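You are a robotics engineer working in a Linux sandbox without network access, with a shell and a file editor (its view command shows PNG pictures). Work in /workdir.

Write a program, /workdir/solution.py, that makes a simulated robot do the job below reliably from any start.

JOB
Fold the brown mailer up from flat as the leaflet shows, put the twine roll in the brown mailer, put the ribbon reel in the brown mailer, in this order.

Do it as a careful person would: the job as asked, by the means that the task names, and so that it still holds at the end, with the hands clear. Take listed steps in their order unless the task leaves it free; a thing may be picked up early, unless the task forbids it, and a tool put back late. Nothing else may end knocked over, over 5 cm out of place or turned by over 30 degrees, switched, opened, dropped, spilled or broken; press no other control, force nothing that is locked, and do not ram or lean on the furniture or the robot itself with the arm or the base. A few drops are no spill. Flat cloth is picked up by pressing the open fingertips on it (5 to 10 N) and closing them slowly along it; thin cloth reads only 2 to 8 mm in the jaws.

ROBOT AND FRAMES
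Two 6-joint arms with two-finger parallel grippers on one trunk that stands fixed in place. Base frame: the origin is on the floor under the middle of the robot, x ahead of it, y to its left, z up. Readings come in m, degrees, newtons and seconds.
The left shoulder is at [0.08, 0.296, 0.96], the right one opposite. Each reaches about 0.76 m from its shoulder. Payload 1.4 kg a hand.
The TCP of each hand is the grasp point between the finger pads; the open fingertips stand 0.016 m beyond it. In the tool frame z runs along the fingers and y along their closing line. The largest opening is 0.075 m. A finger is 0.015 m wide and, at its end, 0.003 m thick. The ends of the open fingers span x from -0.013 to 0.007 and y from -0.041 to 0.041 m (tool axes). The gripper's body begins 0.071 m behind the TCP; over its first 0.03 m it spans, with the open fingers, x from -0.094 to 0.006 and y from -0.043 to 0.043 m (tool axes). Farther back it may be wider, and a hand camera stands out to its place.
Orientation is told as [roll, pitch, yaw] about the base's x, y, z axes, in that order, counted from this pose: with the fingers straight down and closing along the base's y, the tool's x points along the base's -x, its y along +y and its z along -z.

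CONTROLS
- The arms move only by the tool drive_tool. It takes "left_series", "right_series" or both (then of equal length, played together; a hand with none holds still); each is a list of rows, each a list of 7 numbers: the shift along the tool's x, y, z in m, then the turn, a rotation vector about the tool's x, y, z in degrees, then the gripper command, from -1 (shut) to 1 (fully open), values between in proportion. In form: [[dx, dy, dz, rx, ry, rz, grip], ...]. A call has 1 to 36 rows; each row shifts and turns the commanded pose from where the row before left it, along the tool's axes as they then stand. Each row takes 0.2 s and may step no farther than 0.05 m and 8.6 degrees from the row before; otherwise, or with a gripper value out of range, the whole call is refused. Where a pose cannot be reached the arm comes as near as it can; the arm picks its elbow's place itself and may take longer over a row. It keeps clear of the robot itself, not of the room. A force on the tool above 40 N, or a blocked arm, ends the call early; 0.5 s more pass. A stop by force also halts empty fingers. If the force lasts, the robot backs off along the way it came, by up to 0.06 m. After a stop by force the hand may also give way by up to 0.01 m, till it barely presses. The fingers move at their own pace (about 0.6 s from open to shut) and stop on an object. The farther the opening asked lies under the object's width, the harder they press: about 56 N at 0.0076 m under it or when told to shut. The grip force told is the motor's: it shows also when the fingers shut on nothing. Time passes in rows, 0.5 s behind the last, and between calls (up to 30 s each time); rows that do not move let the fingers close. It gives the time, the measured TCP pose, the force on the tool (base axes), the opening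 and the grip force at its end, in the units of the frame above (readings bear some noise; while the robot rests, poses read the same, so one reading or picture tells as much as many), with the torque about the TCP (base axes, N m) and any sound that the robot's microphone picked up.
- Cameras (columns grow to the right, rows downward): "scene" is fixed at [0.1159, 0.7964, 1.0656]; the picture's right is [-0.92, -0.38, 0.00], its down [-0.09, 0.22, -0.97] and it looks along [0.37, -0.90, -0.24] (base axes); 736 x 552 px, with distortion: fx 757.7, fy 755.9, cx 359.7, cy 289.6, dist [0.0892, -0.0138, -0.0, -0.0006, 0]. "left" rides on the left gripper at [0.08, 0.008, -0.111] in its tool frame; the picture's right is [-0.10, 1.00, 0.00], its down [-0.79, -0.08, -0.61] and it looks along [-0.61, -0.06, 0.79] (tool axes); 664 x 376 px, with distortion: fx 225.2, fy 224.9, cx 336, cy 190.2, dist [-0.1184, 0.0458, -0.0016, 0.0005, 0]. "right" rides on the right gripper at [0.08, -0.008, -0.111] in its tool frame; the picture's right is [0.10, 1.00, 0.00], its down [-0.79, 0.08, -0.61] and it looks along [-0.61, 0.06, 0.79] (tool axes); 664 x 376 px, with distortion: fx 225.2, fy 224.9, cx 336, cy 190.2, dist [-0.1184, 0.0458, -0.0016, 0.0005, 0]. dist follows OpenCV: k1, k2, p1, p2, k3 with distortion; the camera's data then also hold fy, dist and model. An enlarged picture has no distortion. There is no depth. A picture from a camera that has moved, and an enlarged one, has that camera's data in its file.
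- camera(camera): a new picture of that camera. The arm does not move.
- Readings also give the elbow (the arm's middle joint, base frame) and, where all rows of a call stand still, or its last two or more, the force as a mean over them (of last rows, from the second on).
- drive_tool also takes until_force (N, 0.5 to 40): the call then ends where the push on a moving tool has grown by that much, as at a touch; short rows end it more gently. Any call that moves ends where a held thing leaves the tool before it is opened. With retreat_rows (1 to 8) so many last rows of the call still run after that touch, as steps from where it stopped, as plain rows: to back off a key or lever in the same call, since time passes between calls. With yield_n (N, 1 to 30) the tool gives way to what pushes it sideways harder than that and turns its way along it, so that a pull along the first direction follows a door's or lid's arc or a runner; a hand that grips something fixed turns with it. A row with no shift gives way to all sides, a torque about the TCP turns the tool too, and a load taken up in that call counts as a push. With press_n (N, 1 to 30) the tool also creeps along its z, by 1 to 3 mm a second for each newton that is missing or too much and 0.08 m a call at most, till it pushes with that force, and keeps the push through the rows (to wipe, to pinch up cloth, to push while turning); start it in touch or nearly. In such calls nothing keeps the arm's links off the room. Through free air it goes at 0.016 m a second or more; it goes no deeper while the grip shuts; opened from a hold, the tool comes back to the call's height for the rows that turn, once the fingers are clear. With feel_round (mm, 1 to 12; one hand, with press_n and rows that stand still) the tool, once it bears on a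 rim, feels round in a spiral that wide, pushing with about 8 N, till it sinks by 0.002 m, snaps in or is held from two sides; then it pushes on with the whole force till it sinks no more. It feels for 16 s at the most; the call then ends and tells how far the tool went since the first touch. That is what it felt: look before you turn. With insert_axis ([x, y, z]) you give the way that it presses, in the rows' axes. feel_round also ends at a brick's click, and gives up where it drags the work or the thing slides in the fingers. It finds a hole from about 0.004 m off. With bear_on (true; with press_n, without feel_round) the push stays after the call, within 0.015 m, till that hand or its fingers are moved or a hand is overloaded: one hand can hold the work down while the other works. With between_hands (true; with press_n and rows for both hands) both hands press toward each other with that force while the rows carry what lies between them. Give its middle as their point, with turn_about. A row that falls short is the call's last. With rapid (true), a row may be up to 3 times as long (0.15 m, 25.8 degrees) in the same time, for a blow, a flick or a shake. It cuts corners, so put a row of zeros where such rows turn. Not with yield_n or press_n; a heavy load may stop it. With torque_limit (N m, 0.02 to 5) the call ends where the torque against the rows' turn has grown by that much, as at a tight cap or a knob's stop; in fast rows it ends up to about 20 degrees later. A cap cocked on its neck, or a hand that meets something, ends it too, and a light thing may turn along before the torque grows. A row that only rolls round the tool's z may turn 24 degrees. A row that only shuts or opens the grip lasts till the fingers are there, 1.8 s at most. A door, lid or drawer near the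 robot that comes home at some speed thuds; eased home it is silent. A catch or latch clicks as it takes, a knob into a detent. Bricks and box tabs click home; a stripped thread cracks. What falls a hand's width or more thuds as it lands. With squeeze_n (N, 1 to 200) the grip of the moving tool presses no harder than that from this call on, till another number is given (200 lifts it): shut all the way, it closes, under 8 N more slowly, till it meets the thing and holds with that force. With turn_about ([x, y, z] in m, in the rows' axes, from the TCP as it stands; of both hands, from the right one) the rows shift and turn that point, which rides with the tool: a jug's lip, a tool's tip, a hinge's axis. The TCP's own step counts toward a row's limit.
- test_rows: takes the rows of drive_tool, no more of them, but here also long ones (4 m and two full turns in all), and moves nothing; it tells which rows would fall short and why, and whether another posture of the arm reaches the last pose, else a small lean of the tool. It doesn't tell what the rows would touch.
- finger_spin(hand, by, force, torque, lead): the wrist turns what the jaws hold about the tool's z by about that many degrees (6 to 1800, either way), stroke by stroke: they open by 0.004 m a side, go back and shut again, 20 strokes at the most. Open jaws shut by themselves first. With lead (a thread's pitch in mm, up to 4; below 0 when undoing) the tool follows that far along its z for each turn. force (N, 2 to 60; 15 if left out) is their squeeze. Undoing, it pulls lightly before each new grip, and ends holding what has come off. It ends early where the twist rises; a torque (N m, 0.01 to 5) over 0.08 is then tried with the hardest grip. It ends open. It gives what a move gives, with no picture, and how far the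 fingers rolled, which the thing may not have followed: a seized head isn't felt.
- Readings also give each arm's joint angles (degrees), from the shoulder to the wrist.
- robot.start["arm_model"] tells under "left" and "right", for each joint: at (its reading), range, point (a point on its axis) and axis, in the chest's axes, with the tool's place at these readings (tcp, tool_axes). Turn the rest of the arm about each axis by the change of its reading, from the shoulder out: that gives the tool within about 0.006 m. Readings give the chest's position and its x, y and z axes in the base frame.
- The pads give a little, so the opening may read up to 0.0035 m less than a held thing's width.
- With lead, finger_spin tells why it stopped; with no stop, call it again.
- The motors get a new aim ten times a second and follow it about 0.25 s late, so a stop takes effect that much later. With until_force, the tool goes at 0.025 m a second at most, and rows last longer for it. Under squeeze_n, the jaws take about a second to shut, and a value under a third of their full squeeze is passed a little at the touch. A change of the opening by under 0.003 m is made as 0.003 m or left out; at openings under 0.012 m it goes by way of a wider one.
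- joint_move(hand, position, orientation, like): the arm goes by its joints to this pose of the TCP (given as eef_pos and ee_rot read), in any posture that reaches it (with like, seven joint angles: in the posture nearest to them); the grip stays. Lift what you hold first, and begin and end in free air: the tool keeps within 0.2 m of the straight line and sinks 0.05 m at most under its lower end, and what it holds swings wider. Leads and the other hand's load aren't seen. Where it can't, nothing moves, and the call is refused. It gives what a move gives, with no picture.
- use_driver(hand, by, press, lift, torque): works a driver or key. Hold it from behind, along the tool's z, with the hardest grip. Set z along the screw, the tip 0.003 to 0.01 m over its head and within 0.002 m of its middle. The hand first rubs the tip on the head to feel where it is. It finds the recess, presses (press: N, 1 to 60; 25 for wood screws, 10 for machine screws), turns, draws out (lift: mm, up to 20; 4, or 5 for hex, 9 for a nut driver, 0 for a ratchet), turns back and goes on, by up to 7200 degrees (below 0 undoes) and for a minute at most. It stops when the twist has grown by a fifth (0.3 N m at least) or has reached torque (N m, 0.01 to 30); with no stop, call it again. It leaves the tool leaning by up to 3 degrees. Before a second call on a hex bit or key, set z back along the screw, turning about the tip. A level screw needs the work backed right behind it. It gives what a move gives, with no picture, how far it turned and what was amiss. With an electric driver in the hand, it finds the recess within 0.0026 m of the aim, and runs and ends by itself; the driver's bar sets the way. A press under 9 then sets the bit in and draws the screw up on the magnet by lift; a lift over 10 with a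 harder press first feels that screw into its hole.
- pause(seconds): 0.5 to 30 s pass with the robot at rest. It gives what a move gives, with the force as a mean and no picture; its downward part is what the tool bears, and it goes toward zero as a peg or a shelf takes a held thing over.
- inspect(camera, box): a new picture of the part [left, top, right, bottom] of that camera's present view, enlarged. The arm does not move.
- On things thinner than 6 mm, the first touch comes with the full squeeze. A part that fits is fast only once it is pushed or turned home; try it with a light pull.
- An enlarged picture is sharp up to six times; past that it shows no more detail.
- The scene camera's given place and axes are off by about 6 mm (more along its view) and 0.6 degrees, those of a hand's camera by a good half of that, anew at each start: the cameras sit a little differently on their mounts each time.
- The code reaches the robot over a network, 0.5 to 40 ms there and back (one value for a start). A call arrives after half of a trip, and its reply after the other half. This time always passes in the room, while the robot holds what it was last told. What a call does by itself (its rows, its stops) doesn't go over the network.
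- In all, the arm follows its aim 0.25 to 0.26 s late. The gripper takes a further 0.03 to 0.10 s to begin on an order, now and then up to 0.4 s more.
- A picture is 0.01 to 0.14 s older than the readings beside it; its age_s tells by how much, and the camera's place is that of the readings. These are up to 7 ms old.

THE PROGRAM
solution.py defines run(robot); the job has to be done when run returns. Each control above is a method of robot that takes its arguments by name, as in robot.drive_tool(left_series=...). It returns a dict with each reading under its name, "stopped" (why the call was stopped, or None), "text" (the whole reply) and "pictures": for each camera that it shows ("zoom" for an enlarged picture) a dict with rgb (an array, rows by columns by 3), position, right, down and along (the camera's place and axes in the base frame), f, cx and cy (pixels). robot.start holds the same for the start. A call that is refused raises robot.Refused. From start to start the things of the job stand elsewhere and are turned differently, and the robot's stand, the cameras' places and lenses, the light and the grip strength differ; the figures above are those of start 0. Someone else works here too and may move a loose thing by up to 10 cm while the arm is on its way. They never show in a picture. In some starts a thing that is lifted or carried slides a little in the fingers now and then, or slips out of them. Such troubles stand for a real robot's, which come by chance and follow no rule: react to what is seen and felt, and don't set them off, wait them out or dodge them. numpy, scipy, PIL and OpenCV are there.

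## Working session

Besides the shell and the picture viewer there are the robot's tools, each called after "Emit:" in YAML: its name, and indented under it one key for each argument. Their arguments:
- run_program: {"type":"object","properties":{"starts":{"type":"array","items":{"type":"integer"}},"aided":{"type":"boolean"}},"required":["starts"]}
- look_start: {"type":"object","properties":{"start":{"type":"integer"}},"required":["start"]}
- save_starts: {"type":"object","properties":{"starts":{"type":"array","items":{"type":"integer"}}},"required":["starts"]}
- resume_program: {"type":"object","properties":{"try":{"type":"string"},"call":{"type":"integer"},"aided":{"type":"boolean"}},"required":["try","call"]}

Start 0 reads:
time_s: 0.0
left_eef_pos: [0.3165, 0.2404, 1.0092]
left_ee_rot: [-0.4, -0.9, 0.1]
left_ft_force: [-0.2, 0.8, -0.9]
left_torque: [-0.01, -0.01, -0.01]
left_width: 0.075
left_grip_force: 0.1
left_joint angles: [11.1, 7.0, 0.0, 90.4, 81.7, 89.8, 11.2]
left_elbow: [0.111, 0.29, 1.222]
right_eef_pos: [0.294, -0.4138, 0.9847]
right_ee_rot: [-1.1, 0.2, -0.2]
right_ft_force: [0.2, 0.4, 0.6]
right_torque: [-0.04, 0.02, -0.01]
right_width: 0.075
right_grip_force: 0.0
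right_joint angles: [-21.7, 5.8, 0.0, 97.4, 76.5, 91.1, -21.5]
right_elbow: [0.1039, -0.3169, 1.2229]
chest position: [0.0001, -0.0002, 0.96]
chest axes: [[1.0, 0.0004, 0.0], [-0.0004, 1.0, 0.0], [0.0, 0.0, 1.0]]
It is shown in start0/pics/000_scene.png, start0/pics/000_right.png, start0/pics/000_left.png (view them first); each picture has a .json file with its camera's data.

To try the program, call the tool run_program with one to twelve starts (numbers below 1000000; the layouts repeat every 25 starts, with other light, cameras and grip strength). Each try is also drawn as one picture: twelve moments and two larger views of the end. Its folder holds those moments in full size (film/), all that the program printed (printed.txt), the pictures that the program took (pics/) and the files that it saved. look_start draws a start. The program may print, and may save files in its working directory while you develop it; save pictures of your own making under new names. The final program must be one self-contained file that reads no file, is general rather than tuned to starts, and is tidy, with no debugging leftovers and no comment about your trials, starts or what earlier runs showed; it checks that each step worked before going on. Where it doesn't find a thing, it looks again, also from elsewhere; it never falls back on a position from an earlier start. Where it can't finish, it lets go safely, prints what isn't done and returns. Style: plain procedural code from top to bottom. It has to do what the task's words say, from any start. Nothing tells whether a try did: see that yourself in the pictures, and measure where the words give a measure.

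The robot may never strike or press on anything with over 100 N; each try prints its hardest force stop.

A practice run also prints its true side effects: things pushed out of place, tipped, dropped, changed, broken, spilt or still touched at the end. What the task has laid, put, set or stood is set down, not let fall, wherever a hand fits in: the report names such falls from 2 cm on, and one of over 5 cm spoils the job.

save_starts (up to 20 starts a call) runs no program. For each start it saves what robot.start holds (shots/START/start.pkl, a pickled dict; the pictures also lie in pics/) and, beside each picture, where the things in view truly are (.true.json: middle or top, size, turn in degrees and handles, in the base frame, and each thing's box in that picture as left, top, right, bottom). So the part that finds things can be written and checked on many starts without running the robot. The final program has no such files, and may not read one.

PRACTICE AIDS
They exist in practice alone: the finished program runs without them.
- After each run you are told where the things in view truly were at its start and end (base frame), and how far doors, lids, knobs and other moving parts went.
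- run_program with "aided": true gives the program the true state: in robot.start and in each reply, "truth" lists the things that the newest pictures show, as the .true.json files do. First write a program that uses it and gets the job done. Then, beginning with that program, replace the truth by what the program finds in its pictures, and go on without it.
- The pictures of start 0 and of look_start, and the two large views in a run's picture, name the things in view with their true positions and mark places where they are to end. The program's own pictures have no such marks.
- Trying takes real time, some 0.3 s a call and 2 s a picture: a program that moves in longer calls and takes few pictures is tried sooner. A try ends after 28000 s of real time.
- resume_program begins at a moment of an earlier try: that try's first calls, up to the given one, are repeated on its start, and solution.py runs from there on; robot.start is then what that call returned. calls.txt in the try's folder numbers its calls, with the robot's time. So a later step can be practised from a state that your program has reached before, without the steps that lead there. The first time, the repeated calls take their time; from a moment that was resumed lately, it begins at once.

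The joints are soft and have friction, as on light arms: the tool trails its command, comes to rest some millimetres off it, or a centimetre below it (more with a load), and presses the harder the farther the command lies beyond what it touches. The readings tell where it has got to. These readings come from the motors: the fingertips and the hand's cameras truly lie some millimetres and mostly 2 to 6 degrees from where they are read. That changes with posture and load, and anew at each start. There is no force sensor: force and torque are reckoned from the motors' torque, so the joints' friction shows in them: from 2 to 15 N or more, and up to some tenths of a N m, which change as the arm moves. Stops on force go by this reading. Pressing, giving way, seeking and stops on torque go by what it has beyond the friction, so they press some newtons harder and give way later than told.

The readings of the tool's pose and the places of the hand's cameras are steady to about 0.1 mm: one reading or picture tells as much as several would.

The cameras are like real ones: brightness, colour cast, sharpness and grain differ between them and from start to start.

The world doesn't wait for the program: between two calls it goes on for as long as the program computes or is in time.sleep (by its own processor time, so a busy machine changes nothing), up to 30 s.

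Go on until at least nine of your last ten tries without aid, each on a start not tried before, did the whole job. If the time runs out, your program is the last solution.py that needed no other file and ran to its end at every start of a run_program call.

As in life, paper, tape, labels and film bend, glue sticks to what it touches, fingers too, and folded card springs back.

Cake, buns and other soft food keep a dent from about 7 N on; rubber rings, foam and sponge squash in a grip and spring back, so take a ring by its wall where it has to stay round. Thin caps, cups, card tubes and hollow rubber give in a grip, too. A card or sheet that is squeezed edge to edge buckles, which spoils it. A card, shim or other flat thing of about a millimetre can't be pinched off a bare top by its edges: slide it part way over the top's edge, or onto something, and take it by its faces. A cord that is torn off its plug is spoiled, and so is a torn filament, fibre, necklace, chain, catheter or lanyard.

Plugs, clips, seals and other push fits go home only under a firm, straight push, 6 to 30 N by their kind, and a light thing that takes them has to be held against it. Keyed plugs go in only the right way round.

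```bash
cd /workdir; ls -laR . | head -50; cat start0/pics/*.json; nproc; free -g
```

```text
.:
total 16
drwxr-xr-x  4 agent agent 4096 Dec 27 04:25 .
drwxr-xr-x 22 root  root  4096 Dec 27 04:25 ..
drwxr-xr-x  2 agent agent 4096 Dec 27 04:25 pics
drwxr-xr-x  3 agent agent 4096 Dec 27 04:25 start0

./pics:
total 8
drwxr-xr-x 2 agent agent 4096 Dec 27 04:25 .
drwxr-xr-x 4 agent agent 4096 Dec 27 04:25 ..

./start0:
total 12
drwxr-xr-x 3 agent agent 4096 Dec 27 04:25 .
drwxr-xr-x 4 agent agent 4096 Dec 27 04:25 ..
drwxr-xr-x 2 agent agent 4096 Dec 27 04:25 pics

./start0/pics:
total 1272
drwxr-xr-x 2 agent agent   4096 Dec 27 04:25 .
drwxr-xr-x 3 agent agent   4096 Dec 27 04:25 ..
-rw-r--r-- 1 agent agent    279 Jan  1  1970 000_left.json
-rw-r--r-- 1 agent agent 291088 Jan  1  1970 000_left.png
-rw-r--r-- 1 agent agent    275 Jan  1  1970 000_right.json
-rw-r--r-- 1 agent agent 362890 Jan  1  1970 000_right.png
-rw-r--r-- 1 agent agent    275 Jan  1  1970 000_scene.json
-rw-r--r-- 1 agent agent 621252 Jan  1  1970 000_scene.png
{"position": [0.2341, 0.2488, 1.1194], "right": [0.0955, 0.9954, -0.0064], "down": [0.7773, -0.0705, 0.6252], "along": [0.6218, -0.0648, -0.7804], "f": 225.2, "cx": 336.0, "cy": 190.2, "fy": 224.9, "dist": [-0.1184, 0.0458, -0.0016, 0.0005, 0], "model": "radial", "age_s": 0.038}{"position": [0.2131, -0.4189, 1.0957], "right": [-0.0946, 0.9954, -0.0206], "down": [0.789, 0.0876, 0.608], "along": [0.607, 0.0413, -0.7936], "f": 225.2, "cx": 336.0, "cy": 190.2, "fy": 224.9, "dist": [-0.1184, 0.0458, -0.0016, 0.0005, 0], "model": "radial", "age_s": 0.02}{"position": [0.1159, 0.7964, 1.0656], "right": [-0.9243, -0.3817, 0.0], "down": [-0.0906, 0.2193, -0.9714], "along": [0.3708, -0.8979, -0.2373], "f": 757.7, "cx": 359.7, "cy": 289.6, "fy": 755.9, "dist":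 [0.0892, -0.0138, -0.0, -0.0006, 0], "model": "radial", "age_s": 0.09}2
               total        used        free      shared  buff/cache   available
Mem:               3           0           3           0           0           3
Swap:              0           0           0
```

View /workdir/start0/pics/000_scene.png

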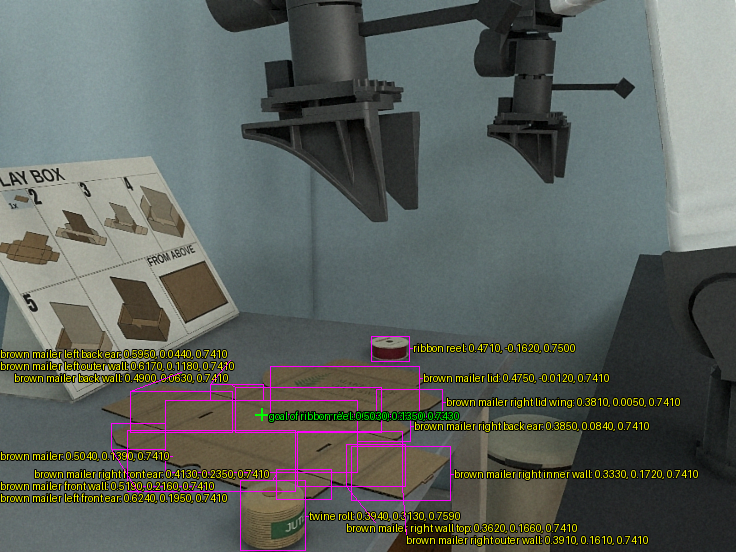

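View /workdir/start0/pics/000_right.png

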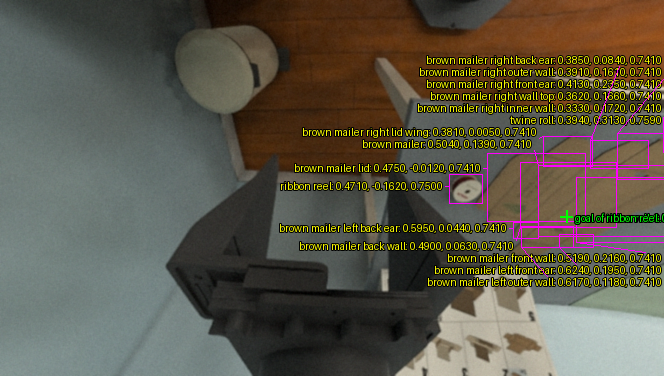

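View /workdir/start0/pics/000_left.png

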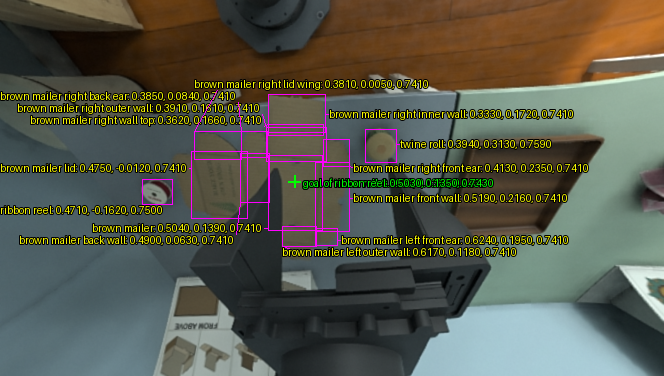

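Emit:
save_starts:
  starts: [0,1,2,3,4,5,6,7,8,9,10,11,12,13,14,15,16,17,18,19]

```text
shots/0: start.pkl, pics/000_scene.true.json, pics/000_right.true.json, pics/000_left.true.json
shots/1: start.pkl, pics/000_scene.true.json, pics/000_right.true.json, pics/000_left.true.json
shots/2: start.pkl, pics/000_scene.true.json, pics/000_right.true.json, pics/000_left.true.json
shots/3: start.pkl, pics/000_scene.true.json, pics/000_right.true.json, pics/000_left.true.json
shots/4: start.pkl, pics/000_scene.true.json, pics/000_right.true.json, pics/000_left.true.json
shots/5: start.pkl, pics/000_scene.true.json, pics/000_right.true.json, pics/000_left.true.json
shots/6: start.pkl, pics/000_scene.true.json, pics/000_right.true.json, pics/000_left.true.json
shots/7: start.pkl, pics/000_scene.true.json, pics/000_right.true.json, pics/000_left.true.json
shots/8: start.pkl, pics/000_scene.true.json, pics/000_right.true.json, pics/000_left.true.json
shots/9: start.pkl, pics/000_scene.true.json, pics/000_right.true.json, pics/000_left.true.json
shots/10: start.pkl, pics/000_scene.true.json, pics/000_right.true.json, pics/000_left.true.json
shots/11: start.pkl, pics/000_scene.true.json, pics/000_right.true.json, pics/000_left.true.json
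shots/12: start.pkl, pics/000_scene.true.json, pics/000_right.true.json, pics/000_left.true.json
shots/13: start.pkl, pics/000_scene.true.json, pics/000_right.true.json, pics/000_left.true.json
shots/14: start.pkl, pics/000_scene.true.json, pics/000_right.true.json, pics/000_left.true.json
shots/15: start.pkl, pics/000_scene.true.json, pics/000_right.true.json, pics/000_left.true.json
shots/16: start.pkl, pics/000_scene.true.json, pics/000_right.true.json, pics/000_left.true.json
shots/17: start.pkl, pics/000_scene.true.json, pics/000_right.true.json, pics/000_left.true.json
shots/18: start.pkl, pics/000_scene.true.json, pics/000_right.true.json, pics/000_left.true.json
shots/19: start.pkl, pics/000_scene.true.json, pics/000_right.true.json, pics/000_left.true.json
```

Emit:
look_start:
  start: 1

```text
time_s: 0.0
left_eef_pos: [0.2582, 0.4685, 0.9804]
left_ee_rot: [1.1, 0.3, 0.1]
left_ft_force: [0.1, 0.0, -1.1]
left_torque: [0.0, -0.01, -0.01]
left_width: 0.075
left_grip_force: 0.1
left_joint angles: [-34.3, 4.7, 0.0, 99.7, 75.3, 91.1, -34.1]
left_elbow: [0.0941, 0.323, 1.2231]
right_eef_pos: [0.3308, -0.521, 0.9514]
right_ee_rot: [-1.3, 0.2, 0.0]
right_ft_force: [-0.5, -0.4, 0.2]
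right_torque: [-0.04, 0.04, -0.02]
right_width: 0.075
right_grip_force: 0.0
right_joint angles: [-34.5, 24.7, 0.0, 81.0, 73.8, 91.2, -34.5]
right_elbow: [0.1671, -0.374, 1.2]
chest position: [0.0001, -0.0002, 0.96]
chest axes: [[1.0, 0.0, 0.0], [0.0, 1.0, 0.0], [0.0, 0.0, 1.0]]
pictures: runs/002_start1/pics/000_scene.png, runs/002_start1/pics/000_right.png, runs/002_start1/pics/000_left.png
```

```bash
cd /workdir; ls -R shots/0 runs; cat shots/0/pics/000_scene.true.json; echo; python3 -c "
import pickle
d=pickle.load(open('shots/0/start.pkl','rb'))
for k,v in d.items():
    if k!='pictures': print(k, repr(v)[:3000])
    else:
        for c,p in v.items(): print(c,{a:(b if a!='rgb' else b.shape) for a,b in p.items()})
"; python3 -V; pip list 2>/dev/null
```

```text
runs:
002_start1

runs/002_start1:
pics

runs/002_start1/pics:
000_left.json
000_left.png
000_right.json
000_right.png
000_scene.json
000_scene.png

shots/0:
pics
start.pkl

shots/0/pics:
000_left.json
000_left.png
000_left.true.json
000_right.json
000_right.png
000_right.true.json
000_scene.json
000_scene.png
000_scene.true.json
{"time_s": 0.0, "things": [{"name": "brown mailer", "centre": [0.504, 0.139, 0.741], "size": [0.176, 0.103, 0.003], "yaw": 169.0, "tilt": 0, "foot_top_z": [0.74, 0.743], "box": [165, 400, 357, 472]}, {"name": "twine roll", "centre": [0.394, 0.313, 0.759], "size": [0.05, 0.05, 0.038], "yaw": -74.0, "tilt": 0, "foot_top_z": [0.74, 0.778], "box": [240, 480, 305, 550]}, {"name": "brown mailer inside", "top": [0.503, 0.135, 0.743], "size": [0.132, 0.076], "yaw": 169.0}, {"name": "ribbon reel", "centre": [0.471, -0.162, 0.75], "size": [0.054, 0.054, 0.02], "yaw": -115.0, "tilt": 0, "foot_top_z": [0.74, 0.76], "box": [371, 336, 409, 361]}, {"name": "brown mailer right inner wall", "centre":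 [0.333, 0.172, 0.741], "handles": [[0.315, 0.175, 0.741]], "moves": "turns", "axis": [0.19, 0.98, 0.0], "pivot": [0.359, 0.167, 0.741], "now": -0.0, "shut_open": [90.0, 0.0], "box": [351, 446, 450, 500]}, {"name": "brown mailer right wall top", "centre": [0.362, 0.166, 0.741], "moves": "turns", "axis": [0.19, 0.98, 0.0], "pivot": [0.365, 0.166, 0.741], "now": -0.0, "shut_open": [90.0, 0.0], "box": [346, 444, 405, 486]}, {"name": "brown mailer right front ear", "centre": [0.413, 0.235, 0.741], "handles": [[0.396, 0.234, 0.741]], "moves": "turns", "axis": [0.19, 0.98, 0.0], "pivot": [0.435, 0.233, 0.741], "now": -0.0, "shut_open": [90.0, 0.0], "box": [276, 469, 331, 499]}, {"name": "brown mailer right outer wall", "centre": [0.391, 0.161, 0.741], "moves": "turns", "axis": [0.19, 0.98, 0.0], "pivot": [0.417, 0.156, 0.741], "now": -0.0, "shut_open": [90.0, 0.0], "box": [297, 431, 402, 486]}, {"name": "brown mailer right back ear", "centre": [0.385, 0.084, 0.741], "handles": [[0.368, 0.091, 0.741]], "moves": "turns", "axis": [0.19, 0.98, 0.0], "pivot": [0.406, 0.078, 0.741], "now": 0.0, "shut_open": [90.0, 0.0], "box": [357, 416, 410, 441]}, {"name": "brown mailer front wall", "centre": [0.519, 0.216, 0.741], "moves": "turns", "axis": [0.98, -0.19, 0.0], "pivot": [0.514, 0.19, 0.741], "now": 0.0, "shut_open": [90.0, 0.0], "box": [127, 430, 295, 491]}, {"name": "brown mailer right lid wing", "centre": [0.381, 0.005, 0.741], "handles": [[0.362, -0.003, 0.741]], "moves": "turns", "axis": [0.19, 0.98, 0.0], "pivot": [0.4, 0.004, 0.741], "now": 0.0, "shut_open": [90.0, 0.0], "box": [376, 389, 442, 416]}, {"name": "brown mailer back wall", "centre": [0.49, 0.063, 0.741], "moves": "turns", "axis": [-0.98, 0.19, 0.0], "pivot": [0.495, 0.089, 0.741], "now": -0.0, "shut_open": [90.0,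 0.0], "box": [235, 387, 381, 432]}, {"name": "brown mailer lid", "centre": [0.475, -0.012, 0.741], "moves": "turns", "axis": [-0.98, 0.19, 0.0], "pivot": [0.485, 0.037, 0.741], "now": -0.0, "shut_open": [90.0, 0.0], "box": [270, 366, 419, 414]}, {"name": "brown mailer left front ear", "centre": [0.624, 0.195, 0.741], "handles": [[0.64, 0.188, 0.741]], "moves": "turns", "axis": [-0.19, -0.98, 0.0], "pivot": [0.602, 0.201, 0.741], "now": -0.0, "shut_open": [90.0, 0.0], "box": [111, 423, 165, 449]}, {"name": "brown mailer left outer wall", "centre": [0.617, 0.118, 0.741], "moves": "turns", "axis": [-0.19, -0.98, 0.0], "pivot": [0.591, 0.123, 0.741], "now": -0.0, "shut_open": [90.0, 0.0], "box": [130, 391, 232, 432]}, {"name": "brown mailer left back ear", "centre": [0.595, 0.044, 0.741], "handles": [[0.613, 0.045, 0.741]], "moves": "turns", "axis": [-0.19, -0.98, 0.0], "pivot": [0.573, 0.046, 0.741], "now": 0.0, "shut_open": [90.0, 0.0], "box": [210, 384, 263, 400]}]}
stopped None
text 'time_s: 0.0\nleft_eef_pos: [0.3165, 0.2404, 1.0092]\nleft_ee_rot: [-0.4, -0.9, 0.1]\nleft_ft_force: [-0.2, 0.8, -0.9]\nleft_torque: [-0.01, -0.01, -0.01]\nleft_width: 0.075\nleft_grip_force: 0.1\nleft_joint angles: [11.1, 7.0, 0.0, 90.4, 81.7, 89.8, 11.2]\nleft_elbow: [0.111, 0.29, 1.222]\nright_eef_pos: [0.294, -0.4138, 0.9847]\nright_ee_rot: [-1.1, 0.2, -0.2]\nright_ft_force: [0.2, 0.4, 0.6]\nright_torque: [-0.04, 0.02, -0.01]\nright_width: 0.075\nright_grip_force: 0.0\nright_joint angles: [-21.7, 5.8, 0.0, 97.4, 76.5, 91.1, -21.5]\nright_elbow: [0.1039, -0.3169, 1.2229]\nchest position: [0.0001, -0.0002, 0.96]\nchest axes: [[1.0, 0.0004, 0.0], [-0.0004, 1.0, 0.0], [0.0, 0.0, 1.0]]'
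time_s 0.0
left_eef_pos [0.3165, 0.2404, 1.0092]
left_ee_rot [-0.4, -0.9, 0.1]
left_ft_force [-0.2, 0.8, -0.9]
left_torque [-0.01, -0.01, -0.01]
left_width 0.075
left_grip_force 0.1
left_joint angles [11.1, 7.0, 0.0, 90.4, 81.7, 89.8, 11.2]
left_elbow [0.111, 0.29, 1.222]
right_eef_pos [0.294, -0.4138, 0.9847]
right_ee_rot [-1.1, 0.2, -0.2]
right_ft_force [0.2, 0.4, 0.6]
right_torque [-0.04, 0.02, -0.01]
right_width 0.075
right_grip_force 0.0
right_joint angles [-21.7, 5.8, 0.0, 97.4, 76.5, 91.1, -21.5]
right_elbow [0.1039, -0.3169, 1.2229]
chest position [0.0001, -0.0002, 0.96]
chest axes [[1.0, 0.0004, 0.0], [-0.0004, 1.0, 0.0], [0.0, 0.0, 1.0]]
scene {'position': array([0.1159, 0.7964, 1.0656]), 'right': array([-0.9243, -0.3817,  0.    ]), 'down': array([-0.0906,  0.2193, -0.9714]), 'along': array([ 0.3708, -0.8979, -0.2373]), 'f': 757.7, 'cx': 359.7, 'cy': 289.6, 'fy': 755.9, 'dist': array([ 0.0892, -0.0138, -0.    , -0.0006,  0.    ]), 'model': 'radial', 'age_s': 0.09, 'rgb': (552, 736, 3)}
right {'position': array([ 0.2131, -0.4189,  1.0957]), 'right': array([-0.0946,  0.9954, -0.0206]), 'down': array([0.789 , 0.0876, 0.608 ]), 'along': array([ 0.607 ,  0.0413, -0.7936]), 'f': 225.2, 'cx': 336.0, 'cy': 190.2, 'fy': 224.9, 'dist': array([-0.1184,  0.0458, -0.0016,  0.0005,  0.    ]), 'model': 'radial', 'age_s': 0.02, 'rgb': (376, 664, 3)}
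left {'position': array([0.2341, 0.2488, 1.1194]), 'right': array([ 0.0955,  0.9954, -0.0064]), 'down': array([ 0.7773, -0.0705,  0.6252]), 'along': array([ 0.6218, -0.0648, -0.7804]), 'f': 225.2, 'cx': 336.0, 'cy': 190.2, 'fy': 224.9, 'dist': array([-0.1184,  0.0458, -0.0016,  0.0005,  0.    ]), 'model': 'radial', 'age_s': 0.038, 'rgb': (376, 664, 3)}
arm_model {'left': {'at': [11.14, 7.0, 0.0, 90.36, 81.71, 89.8, 11.21], 'range': [[-148.0, 173.0], [-88.0, 118.0], [0.0, 0.0], [2.0, 175.0], [-88.0, 88.0], [2.0, 178.0], [-118.0, 118.0]], 'point': [[0.06, 0.3, -0.0409], [0.0796, 0.2961, 0.0], [0.0796, 0.2961, 0.0], [0.1112, 0.2899, 0.262], [0.3571, 0.2415, 0.2901], [0.3971, 0.2336, 0.2168], [0.3588, 0.241, 0.1809]], 'axis': [[0.0, 0.0, -1.0], [0.1932, 0.9812, 0.0], [0.0, 0.0, 0.0], [0.1932, 0.9812, 0.0], [0.1932, 0.9812, 0.0], [0.981, -0.1931, 0.0161], [-0.0152, 0.0065, 0.9999]], 'slides': [False, False, False, False, False, False, False], 'tcp': [0.3168, 0.2401, 0.0492], 'tool_axes': [[-0.9999, -0.0013, -0.0151], [-0.0012, 1.0, -0.0065], [0.0152, -0.0065, -0.9999]]}, 'right': {'at': [-21.68, 5.82, 0.0, 97.45, 76.5, 91.13, -21.48], 'range': [[-148.0, 173.0], [-88.0, 118.0], [0.0, 0.0], [2.0, 175.0], [-88.0, 88.0], [2.0, 178.0], [-118.0, 118.0]], 'point': [[0.06, -0.3, -0.0409], [0.0786, -0.3074, 0.0], [0.0786, -0.3074, 0.0], [0.1035, -0.3173, 0.2626], [0.3379, -0.4105, 0.2648], [0.3748, -0.4252, 0.191], [0.338, -0.4113, 0.1555]], 'axis': [[0.0, 0.0, 1.0], [0.3695, 0.9292, 0.0], [0.0, 0.0, 0.0], [0.3695, 0.9292, 0.0], [0.3695, 0.9292, 0.0], [-0.9292, 0.3695, -0.004], [-0.0036, -0.0197, -0.9998]], 'slides': [False, False, False, False, False, False, False], 'tcp': [0.2935, -0.4137, 0.0247], 'tool_axes': [[-1.0, 0.0036, 0.0035], [0.0036, 0.9998, -0.0198], [-0.0036, -0.0197, -0.9998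]]}}
Python 3.13.15
```

View /workdir/runs/002_start1/pics/000_scene.png

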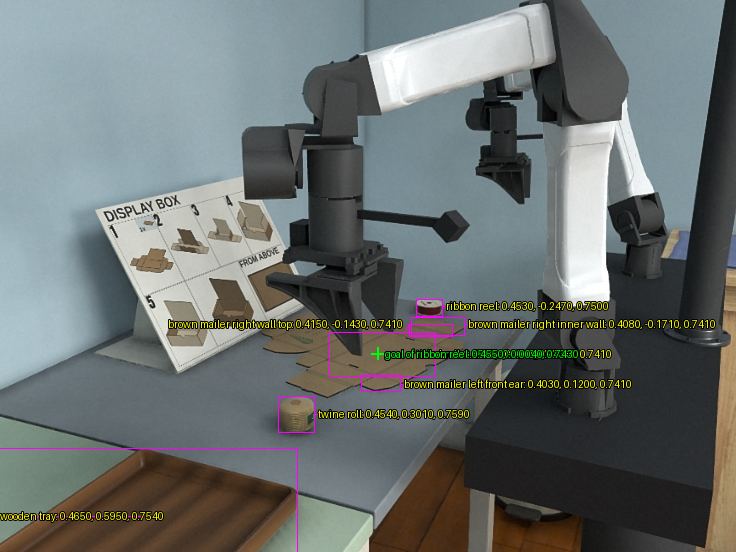

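Emit:
save_starts:
  starts: [20,21,22,23,24,25,26,27,28,29,30,31,32,33,34,35,36,37,38,39]

```text
shots/20: start.pkl, pics/000_scene.true.json, pics/000_right.true.json, pics/000_left.true.json
shots/21: start.pkl, pics/000_scene.true.json, pics/000_right.true.json, pics/000_left.true.json
shots/22: start.pkl, pics/000_scene.true.json, pics/000_right.true.json, pics/000_left.true.json
shots/23: start.pkl, pics/000_scene.true.json, pics/000_right.true.json, pics/000_left.true.json
shots/24: start.pkl, pics/000_scene.true.json, pics/000_right.true.json, pics/000_left.true.json
shots/25: start.pkl, pics/000_scene.true.json, pics/000_right.true.json, pics/000_left.true.json
shots/26: start.pkl, pics/000_scene.true.json, pics/000_right.true.json, pics/000_left.true.json
shots/27: start.pkl, pics/000_scene.true.json, pics/000_right.true.json, pics/000_left.true.json
shots/28: start.pkl, pics/000_scene.true.json, pics/000_right.true.json, pics/000_left.true.json
shots/29: start.pkl, pics/000_scene.true.json, pics/000_right.true.json, pics/000_left.true.json
shots/30: start.pkl, pics/000_scene.true.json, pics/000_right.true.json, pics/000_left.true.json
shots/31: start.pkl, pics/000_scene.true.json, pics/000_right.true.json, pics/000_left.true.json
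shots/32: start.pkl, pics/000_scene.true.json, pics/000_right.true.json, pics/000_left.true.json
shots/33: start.pkl, pics/000_scene.true.json, pics/000_right.true.json, pics/000_left.true.json
shots/34: start.pkl, pics/000_scene.true.json, pics/000_right.true.json, pics/000_left.true.json
shots/35: start.pkl, pics/000_scene.true.json, pics/000_right.true.json, pics/000_left.true.json
shots/36: start.pkl, pics/000_scene.true.json, pics/000_right.true.json, pics/000_left.true.json
shots/37: start.pkl, pics/000_scene.true.json, pics/000_right.true.json, pics/000_left.true.json
shots/38: start.pkl, pics/000_scene.true.json, pics/000_right.true.json, pics/000_left.true.json
shots/39: start.pkl, pics/000_scene.true.json, pics/000_right.true.json, pics/000_left.true.json
```

```bash
cd /workdir; mkdir -p tmp; cat > tmp/sum.py <<'E'
import json,glob,pickle
for s in range(40):
    try: st=pickle.load(open(f'shots/{s}/start.pkl','rb'))
    except: continue
    T={}
    for c in ['scene','left','right']:
        for t in json.load(open(f'shots/{s}/pics/000_{c}.true.json'))['things']: T[t['name']]=t
    o=f'{s}: '
    for n,t in T.items():
        if 'mailer ' in n: continue
        o+=f"{n} {t.get('centre')} {t.get('size')} {t.get('yaw')} | "
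    print(o, st['pictures']['scene']['position'], st['chest position'])
E
python3 tmp/sum.py; python3 -c "
import numpy,scipy,cv2,PIL;print(numpy.__version__,scipy.__version__,cv2.__version__,PIL.__version__)
import importlib
for m in ['matplotlib','mujoco','torch','sklearn','skimage']:
    try: importlib.import_module(m); print(m,'ok')
    except Exception as e: print(m,'no')
"
```

```text
0: brown mailer [0.504, 0.139, 0.741] [0.176, 0.103, 0.003] 169.0 | twine roll [0.394, 0.313, 0.759] [0.05, 0.05, 0.038] -74.0 | ribbon reel [0.471, -0.162, 0.75] [0.054, 0.054, 0.02] -115.0 |  [0.1159 0.7964 1.0656] [0.0001, -0.0002, 0.96]
1: brown mailer [0.451, -0.003, 0.741] [0.176, 0.103, 0.003] -104.0 | twine roll [0.454, 0.301, 0.759] [0.05, 0.05, 0.038] -32.0 | ribbon reel [0.453, -0.247, 0.75] [0.054, 0.054, 0.02] -46.0 | wooden tray [0.465, 0.595, 0.754] [0.235, 0.235, 0.028] -90.0 |  [-0.0504  1.1532  1.2632] [0.0001, -0.0002, 0.96]
2: brown mailer [0.472, -0.096, 0.741] [0.176, 0.103, 0.003] -18.0 | twine roll [0.355, 0.209, 0.759] [0.05, 0.05, 0.038] -156.0 | ribbon reel [0.337, -0.369, 0.75] [0.054, 0.054, 0.02] -27.0 |  [ 0.1602 -0.8634  1.2213] [0.0, -0.0001, 0.96]
3: brown mailer [0.489, -0.023, 0.741] [0.176, 0.103, 0.003] -95.0 | twine roll [0.485, 0.248, 0.759] [0.05, 0.05, 0.038] -127.0 | ribbon reel [0.378, -0.278, 0.75] [0.054, 0.054, 0.02] 155.0 | wooden tray [0.515, 0.495, 0.754] [0.235, 0.235, 0.028] -90.0 |  [ 0.0474 -0.8423  1.1544] [0.0001, 0.0001, 0.96]
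4: brown mailer [0.484, 0.028, 0.741] [0.176, 0.103, 0.003] -81.0 | twine roll [0.654, 0.236, 0.759] [0.05, 0.05, 0.038] -110.0 | ribbon reel [0.539, -0.25, 0.75] [0.054, 0.054, 0.02] 77.0 |  [0.0611 0.6152 1.0495] [-0.0001, -0.0001, 0.9599]
5: brown mailer [0.379, -0.084, 0.741] [0.176, 0.103, 0.003] -137.0 | twine roll [0.454, 0.185, 0.759] [0.05, 0.05, 0.038] -13.0 | ribbon reel [0.385, -0.376, 0.75] [0.054, 0.054, 0.02] 34.0 | wooden tray [0.415, 0.445, 0.754] [0.235, 0.235, 0.028] -90.0 |  [ 0.0243 -0.8116  1.1099] [0.0, -0.0001, 0.9599]
6: brown mailer [0.438, -0.144, 0.741] [0.176, 0.103, 0.003] -55.0 | twine roll [0.459, 0.229, 0.759] [0.05, 0.05, 0.038] 170.0 | ribbon reel [0.491, -0.386, 0.75] [0.054, 0.054, 0.02] 157.0 | wooden tray [0.515, 0.445, 0.754] [0.235, 0.235, 0.028] -90.0 |  [-0.4109  1.8636  1.6089] [0.0, 0.0, 0.9599]
7: brown mailer [0.471, -0.063, 0.741] [0.176, 0.103, 0.003] -99.0 | twine roll [0.587, 0.18, 0.759] [0.05, 0.05, 0.038] -6.0 | ribbon reel [0.513, -0.317, 0.75] [0.054, 0.054, 0.02] -73.0 | wooden tray [0.565, 0.495, 0.754] [0.235, 0.235, 0.028] -90.0 |  [0.0289 1.1334 1.3477] [0.0, -0.0001, 0.96]
8: brown mailer [0.399, -0.01, 0.741] [0.176, 0.103, 0.003] 32.0 | twine roll [0.41, 0.329, 0.759] [0.05, 0.05, 0.038] 111.0 | ribbon reel [0.377, -0.287, 0.75] [0.054, 0.054, 0.02] -99.0 |  [0.1827 1.1826 1.133 ] [0.0001, 0.0001, 0.9601]
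9: brown mailer [0.409, 0.026, 0.741] [0.176, 0.103, 0.003] -8.0 | twine roll [0.496, 0.342, 0.759] [0.05, 0.05, 0.038] -33.0 | ribbon reel [0.649, -0.199, 0.75] [0.054, 0.054, 0.02] -120.0 |  [0.01   0.7145 1.0807] [0.0, 0.0002, 0.9601]
10: brown mailer [0.405, 0.015, 0.741] [0.176, 0.103, 0.003] -76.0 | twine roll [0.451, 0.285, 0.759] [0.05, 0.05, 0.038] -15.0 | ribbon reel [0.593, -0.148, 0.75] [0.054, 0.054, 0.02] -171.0 | wooden tray [0.465, 0.545, 0.754] [0.235, 0.235, 0.028] -90.0 |  [ 0.0212 -0.8538  1.1706] [-0.0001, 0.0, 0.9601]
11: brown mailer [0.358, -0.084, 0.741] [0.176, 0.103, 0.003] -109.0 | twine roll [0.346, 0.263, 0.759] [0.05, 0.05, 0.038] -31.0 | ribbon reel [0.344, -0.329, 0.75] [0.054, 0.054, 0.02] -43.0 |  [0.0507 0.7348 1.2504] [0.0, 0.0, 0.9599]
12: brown mailer [0.514, 0.12, 0.741] [0.176, 0.103, 0.003] 52.0 | twine roll [0.568, 0.309, 0.759] [0.05, 0.05, 0.038] -20.0 | ribbon reel [0.563, -0.144, 0.75] [0.054, 0.054, 0.02] 29.0 | wooden tray [0.515, 0.595, 0.754] [0.235, 0.235, 0.028] -90.0 |  [-0.0667 -0.6495  1.2943] [-0.0, 0.0001, 0.96]
13: brown mailer [0.419, 0.014, 0.741] [0.176, 0.103, 0.003] -22.0 | twine roll [0.48, 0.331, 0.759] [0.05, 0.05, 0.038] 38.0 | ribbon reel [0.32, -0.25, 0.75] [0.054, 0.054, 0.02] -41.0 | wooden tray [0.465, 0.595, 0.754] [0.235, 0.235, 0.028] -90.0 |  [0.1291 1.3061 1.4008] [0.0, 0.0, 0.9601]
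14: brown mailer [0.449, 0.096, 0.741] [0.176, 0.103, 0.003] -106.0 | twine roll [0.406, 0.307, 0.759] [0.05, 0.05, 0.038] 156.0 | ribbon reel [0.534, -0.111, 0.75] [0.054, 0.054, 0.02] -5.0 | wooden tray [0.515, 0.595, 0.754] [0.235, 0.235, 0.028] -90.0 |  [-0.2866  1.968   1.7114] [0.0002, 0.0001, 0.96]
15: brown mailer [0.435, -0.091, 0.741] [0.176, 0.103, 0.003] -114.0 | twine roll [0.579, 0.197, 0.759] [0.05, 0.05, 0.038] -14.0 | ribbon reel [0.467, -0.339, 0.75] [0.054, 0.054, 0.02] 168.0 |  [-0.1501 -0.8734  1.1214] [0.0001, -0.0001, 0.96]
16: brown mailer [0.416, 0.137, 0.741] [0.176, 0.103, 0.003] 29.0 | twine roll [0.385, 0.407, 0.759] [0.05, 0.05, 0.038] 68.0 | ribbon reel [0.467, -0.243, 0.75] [0.054, 0.054, 0.02] -133.0 | wooden tray [0.465, 0.595, 0.754] [0.235, 0.235, 0.028] -90.0 |  [0.1839 0.0534 1.8677] [0.0, -0.0, 0.9599]
17: brown mailer [0.495, 0.081, 0.741] [0.176, 0.103, 0.003] -3.0 | twine roll [0.437, 0.431, 0.759] [0.05, 0.05, 0.038] -49.0 | ribbon reel [0.555, -0.203, 0.75] [0.054, 0.054, 0.02] 149.0 |  [-0.0212  0.7961  1.0881] [-0.0, -0.0, 0.9602]
18: brown mailer [0.485, 0.187, 0.741] [0.176, 0.103, 0.003] 157.0 | twine roll [0.509, 0.413, 0.759] [0.05, 0.05, 0.038] 128.0 | ribbon reel [0.504, -0.104, 0.75] [0.054, 0.054, 0.02] -80.0 | wooden tray [0.465, 0.645, 0.754] [0.235, 0.235, 0.028] -90.0 |  [0.0471 1.1807 1.2693] [0.0002, 0.0, 0.9598]
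19: brown mailer [0.387, 0.114, 0.741] [0.176, 0.103, 0.003] 49.0 | twine roll [0.401, 0.378, 0.759] [0.05, 0.05, 0.038] 59.0 | ribbon reel [0.398, -0.122, 0.75] [0.054, 0.054, 0.02] -21.0 | wooden tray [0.465, 0.595, 0.754] [0.235, 0.235, 0.028] -90.0 |  [-0.1363  1.5645  1.4642] [0.0002, -0.0001, 0.9599]
20: brown mailer [0.365, -0.041, 0.741] [0.176, 0.103, 0.003] -126.0 | twine roll [0.376, 0.21, 0.759] [0.05, 0.05, 0.038] -147.0 | ribbon reel [0.37, -0.292, 0.75] [0.054, 0.054, 0.02] -20.0 |  [-0.0365 -0.7295  1.1103] [0.0001, -0.0001, 0.96]
21: brown mailer [0.521, -0.139, 0.741] [0.176, 0.103, 0.003] 114.0 | twine roll [0.442, 0.263, 0.759] [0.05, 0.05, 0.038] -50.0 | ribbon reel [0.344, -0.349, 0.75] [0.054, 0.054, 0.02] 116.0 |  [-0.0101  0.7299  1.0826] [0.0, -0.0, 0.9601]
22: brown mailer [0.383, -0.053, 0.741] [0.176, 0.103, 0.003] -93.0 | twine roll [0.455, 0.226, 0.759] [0.05, 0.05, 0.038] -44.0 | ribbon reel [0.495, -0.304, 0.75] [0.054, 0.054, 0.02] -11.0 | wooden tray [0.465, 0.495, 0.754] [0.235, 0.235, 0.028] -90.0 |  [0.0986 0.8406 1.2581] [0.0001, 0.0001, 0.9601]
23: brown mailer [0.423, -0.119, 0.741] [0.176, 0.103, 0.003] 13.0 | twine roll [0.405, 0.261, 0.759] [0.05, 0.05, 0.038] 16.0 | ribbon reel [0.296, -0.317, 0.75] [0.054, 0.054, 0.02] -56.0 |  [0.1506 0.8136 1.0741] [0.0002, 0.0, 0.9599]
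24: brown mailer [0.401, 0.101, 0.741] [0.176, 0.103, 0.003] -169.0 | twine roll [0.308, 0.347, 0.759] [0.05, 0.05, 0.038] 122.0 | ribbon reel [0.501, -0.224, 0.75] [0.054, 0.054, 0.02] -114.0 |  [0.1773 0.9023 1.038 ] [0.0001, 0.0, 0.96]
25: brown mailer [0.504, 0.139, 0.741] [0.176, 0.103, 0.003] 169.0 | twine roll [0.394, 0.313, 0.759] [0.05, 0.05, 0.038] -74.0 | ribbon reel [0.471, -0.162, 0.75] [0.054, 0.054, 0.02] -115.0 |  [0.0942 0.7772 1.0938] [-0.0001, 0.0001, 0.9601]
26: brown mailer [0.451, -0.002, 0.741] [0.176, 0.103, 0.003] -104.0 | twine roll [0.454, 0.301, 0.759] [0.05, 0.05, 0.038] -32.0 | ribbon reel [0.453, -0.247, 0.75] [0.054, 0.054, 0.02] -46.0 | wooden tray [0.465, 0.595, 0.754] [0.235, 0.235, 0.028] -90.0 |  [-0.161   0.7634  1.1519] [-0.0, 0.0001, 0.9602]
27: brown mailer [0.472, -0.096, 0.741] [0.176, 0.103, 0.003] -18.0 | twine roll [0.355, 0.208, 0.759] [0.05, 0.05, 0.038] -156.0 | ribbon reel [0.337, -0.369, 0.75] [0.054, 0.054, 0.02] -27.0 |  [0.0622 0.7113 1.0608] [0.0001, 0.0001, 0.9601]
28: brown mailer [0.489, -0.024, 0.741] [0.176, 0.103, 0.003] -95.0 | twine roll [0.485, 0.248, 0.759] [0.05, 0.05, 0.038] -127.0 | ribbon reel [0.378, -0.279, 0.75] [0.054, 0.054, 0.02] 155.0 | wooden tray [0.515, 0.495, 0.754] [0.235, 0.235, 0.028] -90.0 |  [0.3665 0.9271 1.1402] [-0.0001, -0.0001, 0.96]
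29: brown mailer [0.484, 0.028, 0.741] [0.176, 0.103, 0.003] -81.0 | twine roll [0.654, 0.236, 0.759] [0.05, 0.05, 0.038] -110.0 | ribbon reel [0.539, -0.25, 0.75] [0.054, 0.054, 0.02] 77.0 | wooden tray [0.565, 0.545, 0.754] [0.235, 0.235, 0.028] -90.0 |  [-0.1234  0.619   1.3257] [-0.0001, -0.0001, 0.96]
30: brown mailer [0.379, -0.084, 0.741] [0.176, 0.103, 0.003] -137.0 | twine roll [0.454, 0.185, 0.759] [0.05, 0.05, 0.038] -13.0 | ribbon reel [0.385, -0.376, 0.75] [0.054, 0.054, 0.02] 34.0 | wooden tray [0.415, 0.445, 0.754] [0.235, 0.235, 0.028] -90.0 |  [-0.1625 -0.8145  1.1208] [0.0, 0.0, 0.96]
31: brown mailer [0.438, -0.144, 0.741] [0.176, 0.103, 0.003] -55.0 | twine roll [0.459, 0.229, 0.759] [0.05, 0.05, 0.038] 170.0 | ribbon reel [0.491, -0.386, 0.75] [0.054, 0.054, 0.02] 157.0 | wooden tray [0.515, 0.445, 0.754] [0.235, 0.235, 0.028] -90.0 |  [-0.3568 -1.0238  1.3283] [-0.0001, -0.0001, 0.96]
32: brown mailer [0.471, -0.063, 0.741] [0.176, 0.103, 0.003] -99.0 | twine roll [0.587, 0.18, 0.759] [0.05, 0.05, 0.038] -6.0 | ribbon reel [0.513, -0.317, 0.75] [0.054, 0.054, 0.02] -73.0 | wooden tray [0.565, 0.495, 0.754] [0.235, 0.235, 0.028] -90.0 |  [-0.0784 -0.7569  1.3151] [-0.0001, 0.0001, 0.96]
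33: brown mailer [0.399, -0.01, 0.741] [0.176, 0.103, 0.003] 32.0 | twine roll [0.41, 0.329, 0.759] [0.05, 0.05, 0.038] 111.0 | ribbon reel [0.377, -0.287, 0.75] [0.054, 0.054, 0.02] -99.0 |  [ 0.1259 -0.9112  1.0676] [0.0001, 0.0, 0.9599]
34: brown mailer [0.409, 0.026, 0.741] [0.176, 0.103, 0.003] -8.0 | twine roll [0.496, 0.342, 0.759] [0.05, 0.05, 0.038] -33.0 | ribbon reel [0.649, -0.199, 0.75] [0.054, 0.054, 0.02] -120.0 | wooden tray [0.465, 0.595, 0.754] [0.235, 0.235, 0.028] -90.0 |  [-0.021   0.8733  1.1813] [0.0001, -0.0001, 0.96]
35: brown mailer [0.405, 0.015, 0.741] [0.176, 0.103, 0.003] -76.0 | twine roll [0.451, 0.285, 0.759] [0.05, 0.05, 0.038] -15.0 | ribbon reel [0.593, -0.149, 0.75] [0.054, 0.054, 0.02] -171.0 | wooden tray [0.465, 0.545, 0.754] [0.235, 0.235, 0.028] -90.0 |  [-0.1171  1.2734  1.1139] [0.0, -0.0, 0.9601]
36: brown mailer [0.358, -0.084, 0.741] [0.176, 0.103, 0.003] -109.0 | twine roll [0.346, 0.263, 0.759] [0.05, 0.05, 0.038] -31.0 | ribbon reel [0.344, -0.329, 0.75] [0.054, 0.054, 0.02] -43.0 |  [0.1711 0.8171 1.1274] [-0.0, -0.0001, 0.96]
37: brown mailer [0.514, 0.12, 0.741] [0.176, 0.103, 0.003] 52.0 | twine roll [0.568, 0.309, 0.759] [0.05, 0.05, 0.038] -20.0 | ribbon reel [0.563, -0.144, 0.75] [0.054, 0.054, 0.02] 29.0 | wooden tray [0.515, 0.595, 0.754] [0.235, 0.235, 0.028] -90.0 |  [0.3735 0.9732 1.1647] [-0.0, 0.0002, 0.9599]
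38: brown mailer [0.419, 0.014, 0.741] [0.176, 0.103, 0.003] -22.0 | twine roll [0.48, 0.331, 0.759] [0.05, 0.05, 0.038] 38.0 | ribbon reel [0.32, -0.25, 0.75] [0.054, 0.054, 0.02] -41.0 | wooden tray [0.465, 0.595, 0.754] [0.235, 0.235, 0.028] -90.0 |  [ 0.1697 -0.7624  1.161 ] [0.0001, -0.0002, 0.96]
39: brown mailer [0.449, 0.096, 0.741] [0.176, 0.103, 0.003] -106.0 | twine roll [0.406, 0.307, 0.759] [0.05, 0.05, 0.038] 156.0 | ribbon reel [0.534, -0.111, 0.75] [0.054, 0.054, 0.02] -5.0 |  [-0.0565  0.6421  1.2521] [-0.0001, 0.0002, 0.96]
2.3.5 1.16.1 4.12.0 12.3.0
matplotlib no
mujoco ok
torch no
sklearn no
skimage no
```

```bash
cd /workdir; cat > tmp/mont.py <<'E'
import sys,cv2,numpy as np
def mont(files,out,cols,w=None,labels=None):
    ims=[]
    for i,f in enumerate(files):
        im=cv2.imread(f) if isinstance(f,str) else f.copy()
        if w: im=cv2.resize(im,(w,int(im.shape[0]*w/im.shape[1])),interpolation=cv2.INTER_AREA)
        if labels: cv2.putText(im,str(labels[i]),(5,18),0,0.6,(0,255,255),2)
        ims.append(im)
    H=max(i.shape[0] for i in ims);W=max(i.shape[1] for i in ims)
    rows=(len(ims)+cols-1)//cols
    o=np.zeros((H*rows,W*cols,3),np.uint8)
    for i,im in enumerate(ims): o[i//cols*H:i//cols*H+im.shape[0],i%cols*W:i%cols*W+im.shape[1]]=im
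    cv2.imwrite(out,o)
if __name__=='__main__':
    mont([f'shots/{s}/pics/000_scene.png' for s in range(12)],'tmp/m1.png',4,490,range(12))
    mont([f'shots/{s}/pics/000_scene.png' for s in range(12,24)],'tmp/m2.png',4,490,range(12,24))
E
python3 tmp/mont.py
```

```text
(no output)
```

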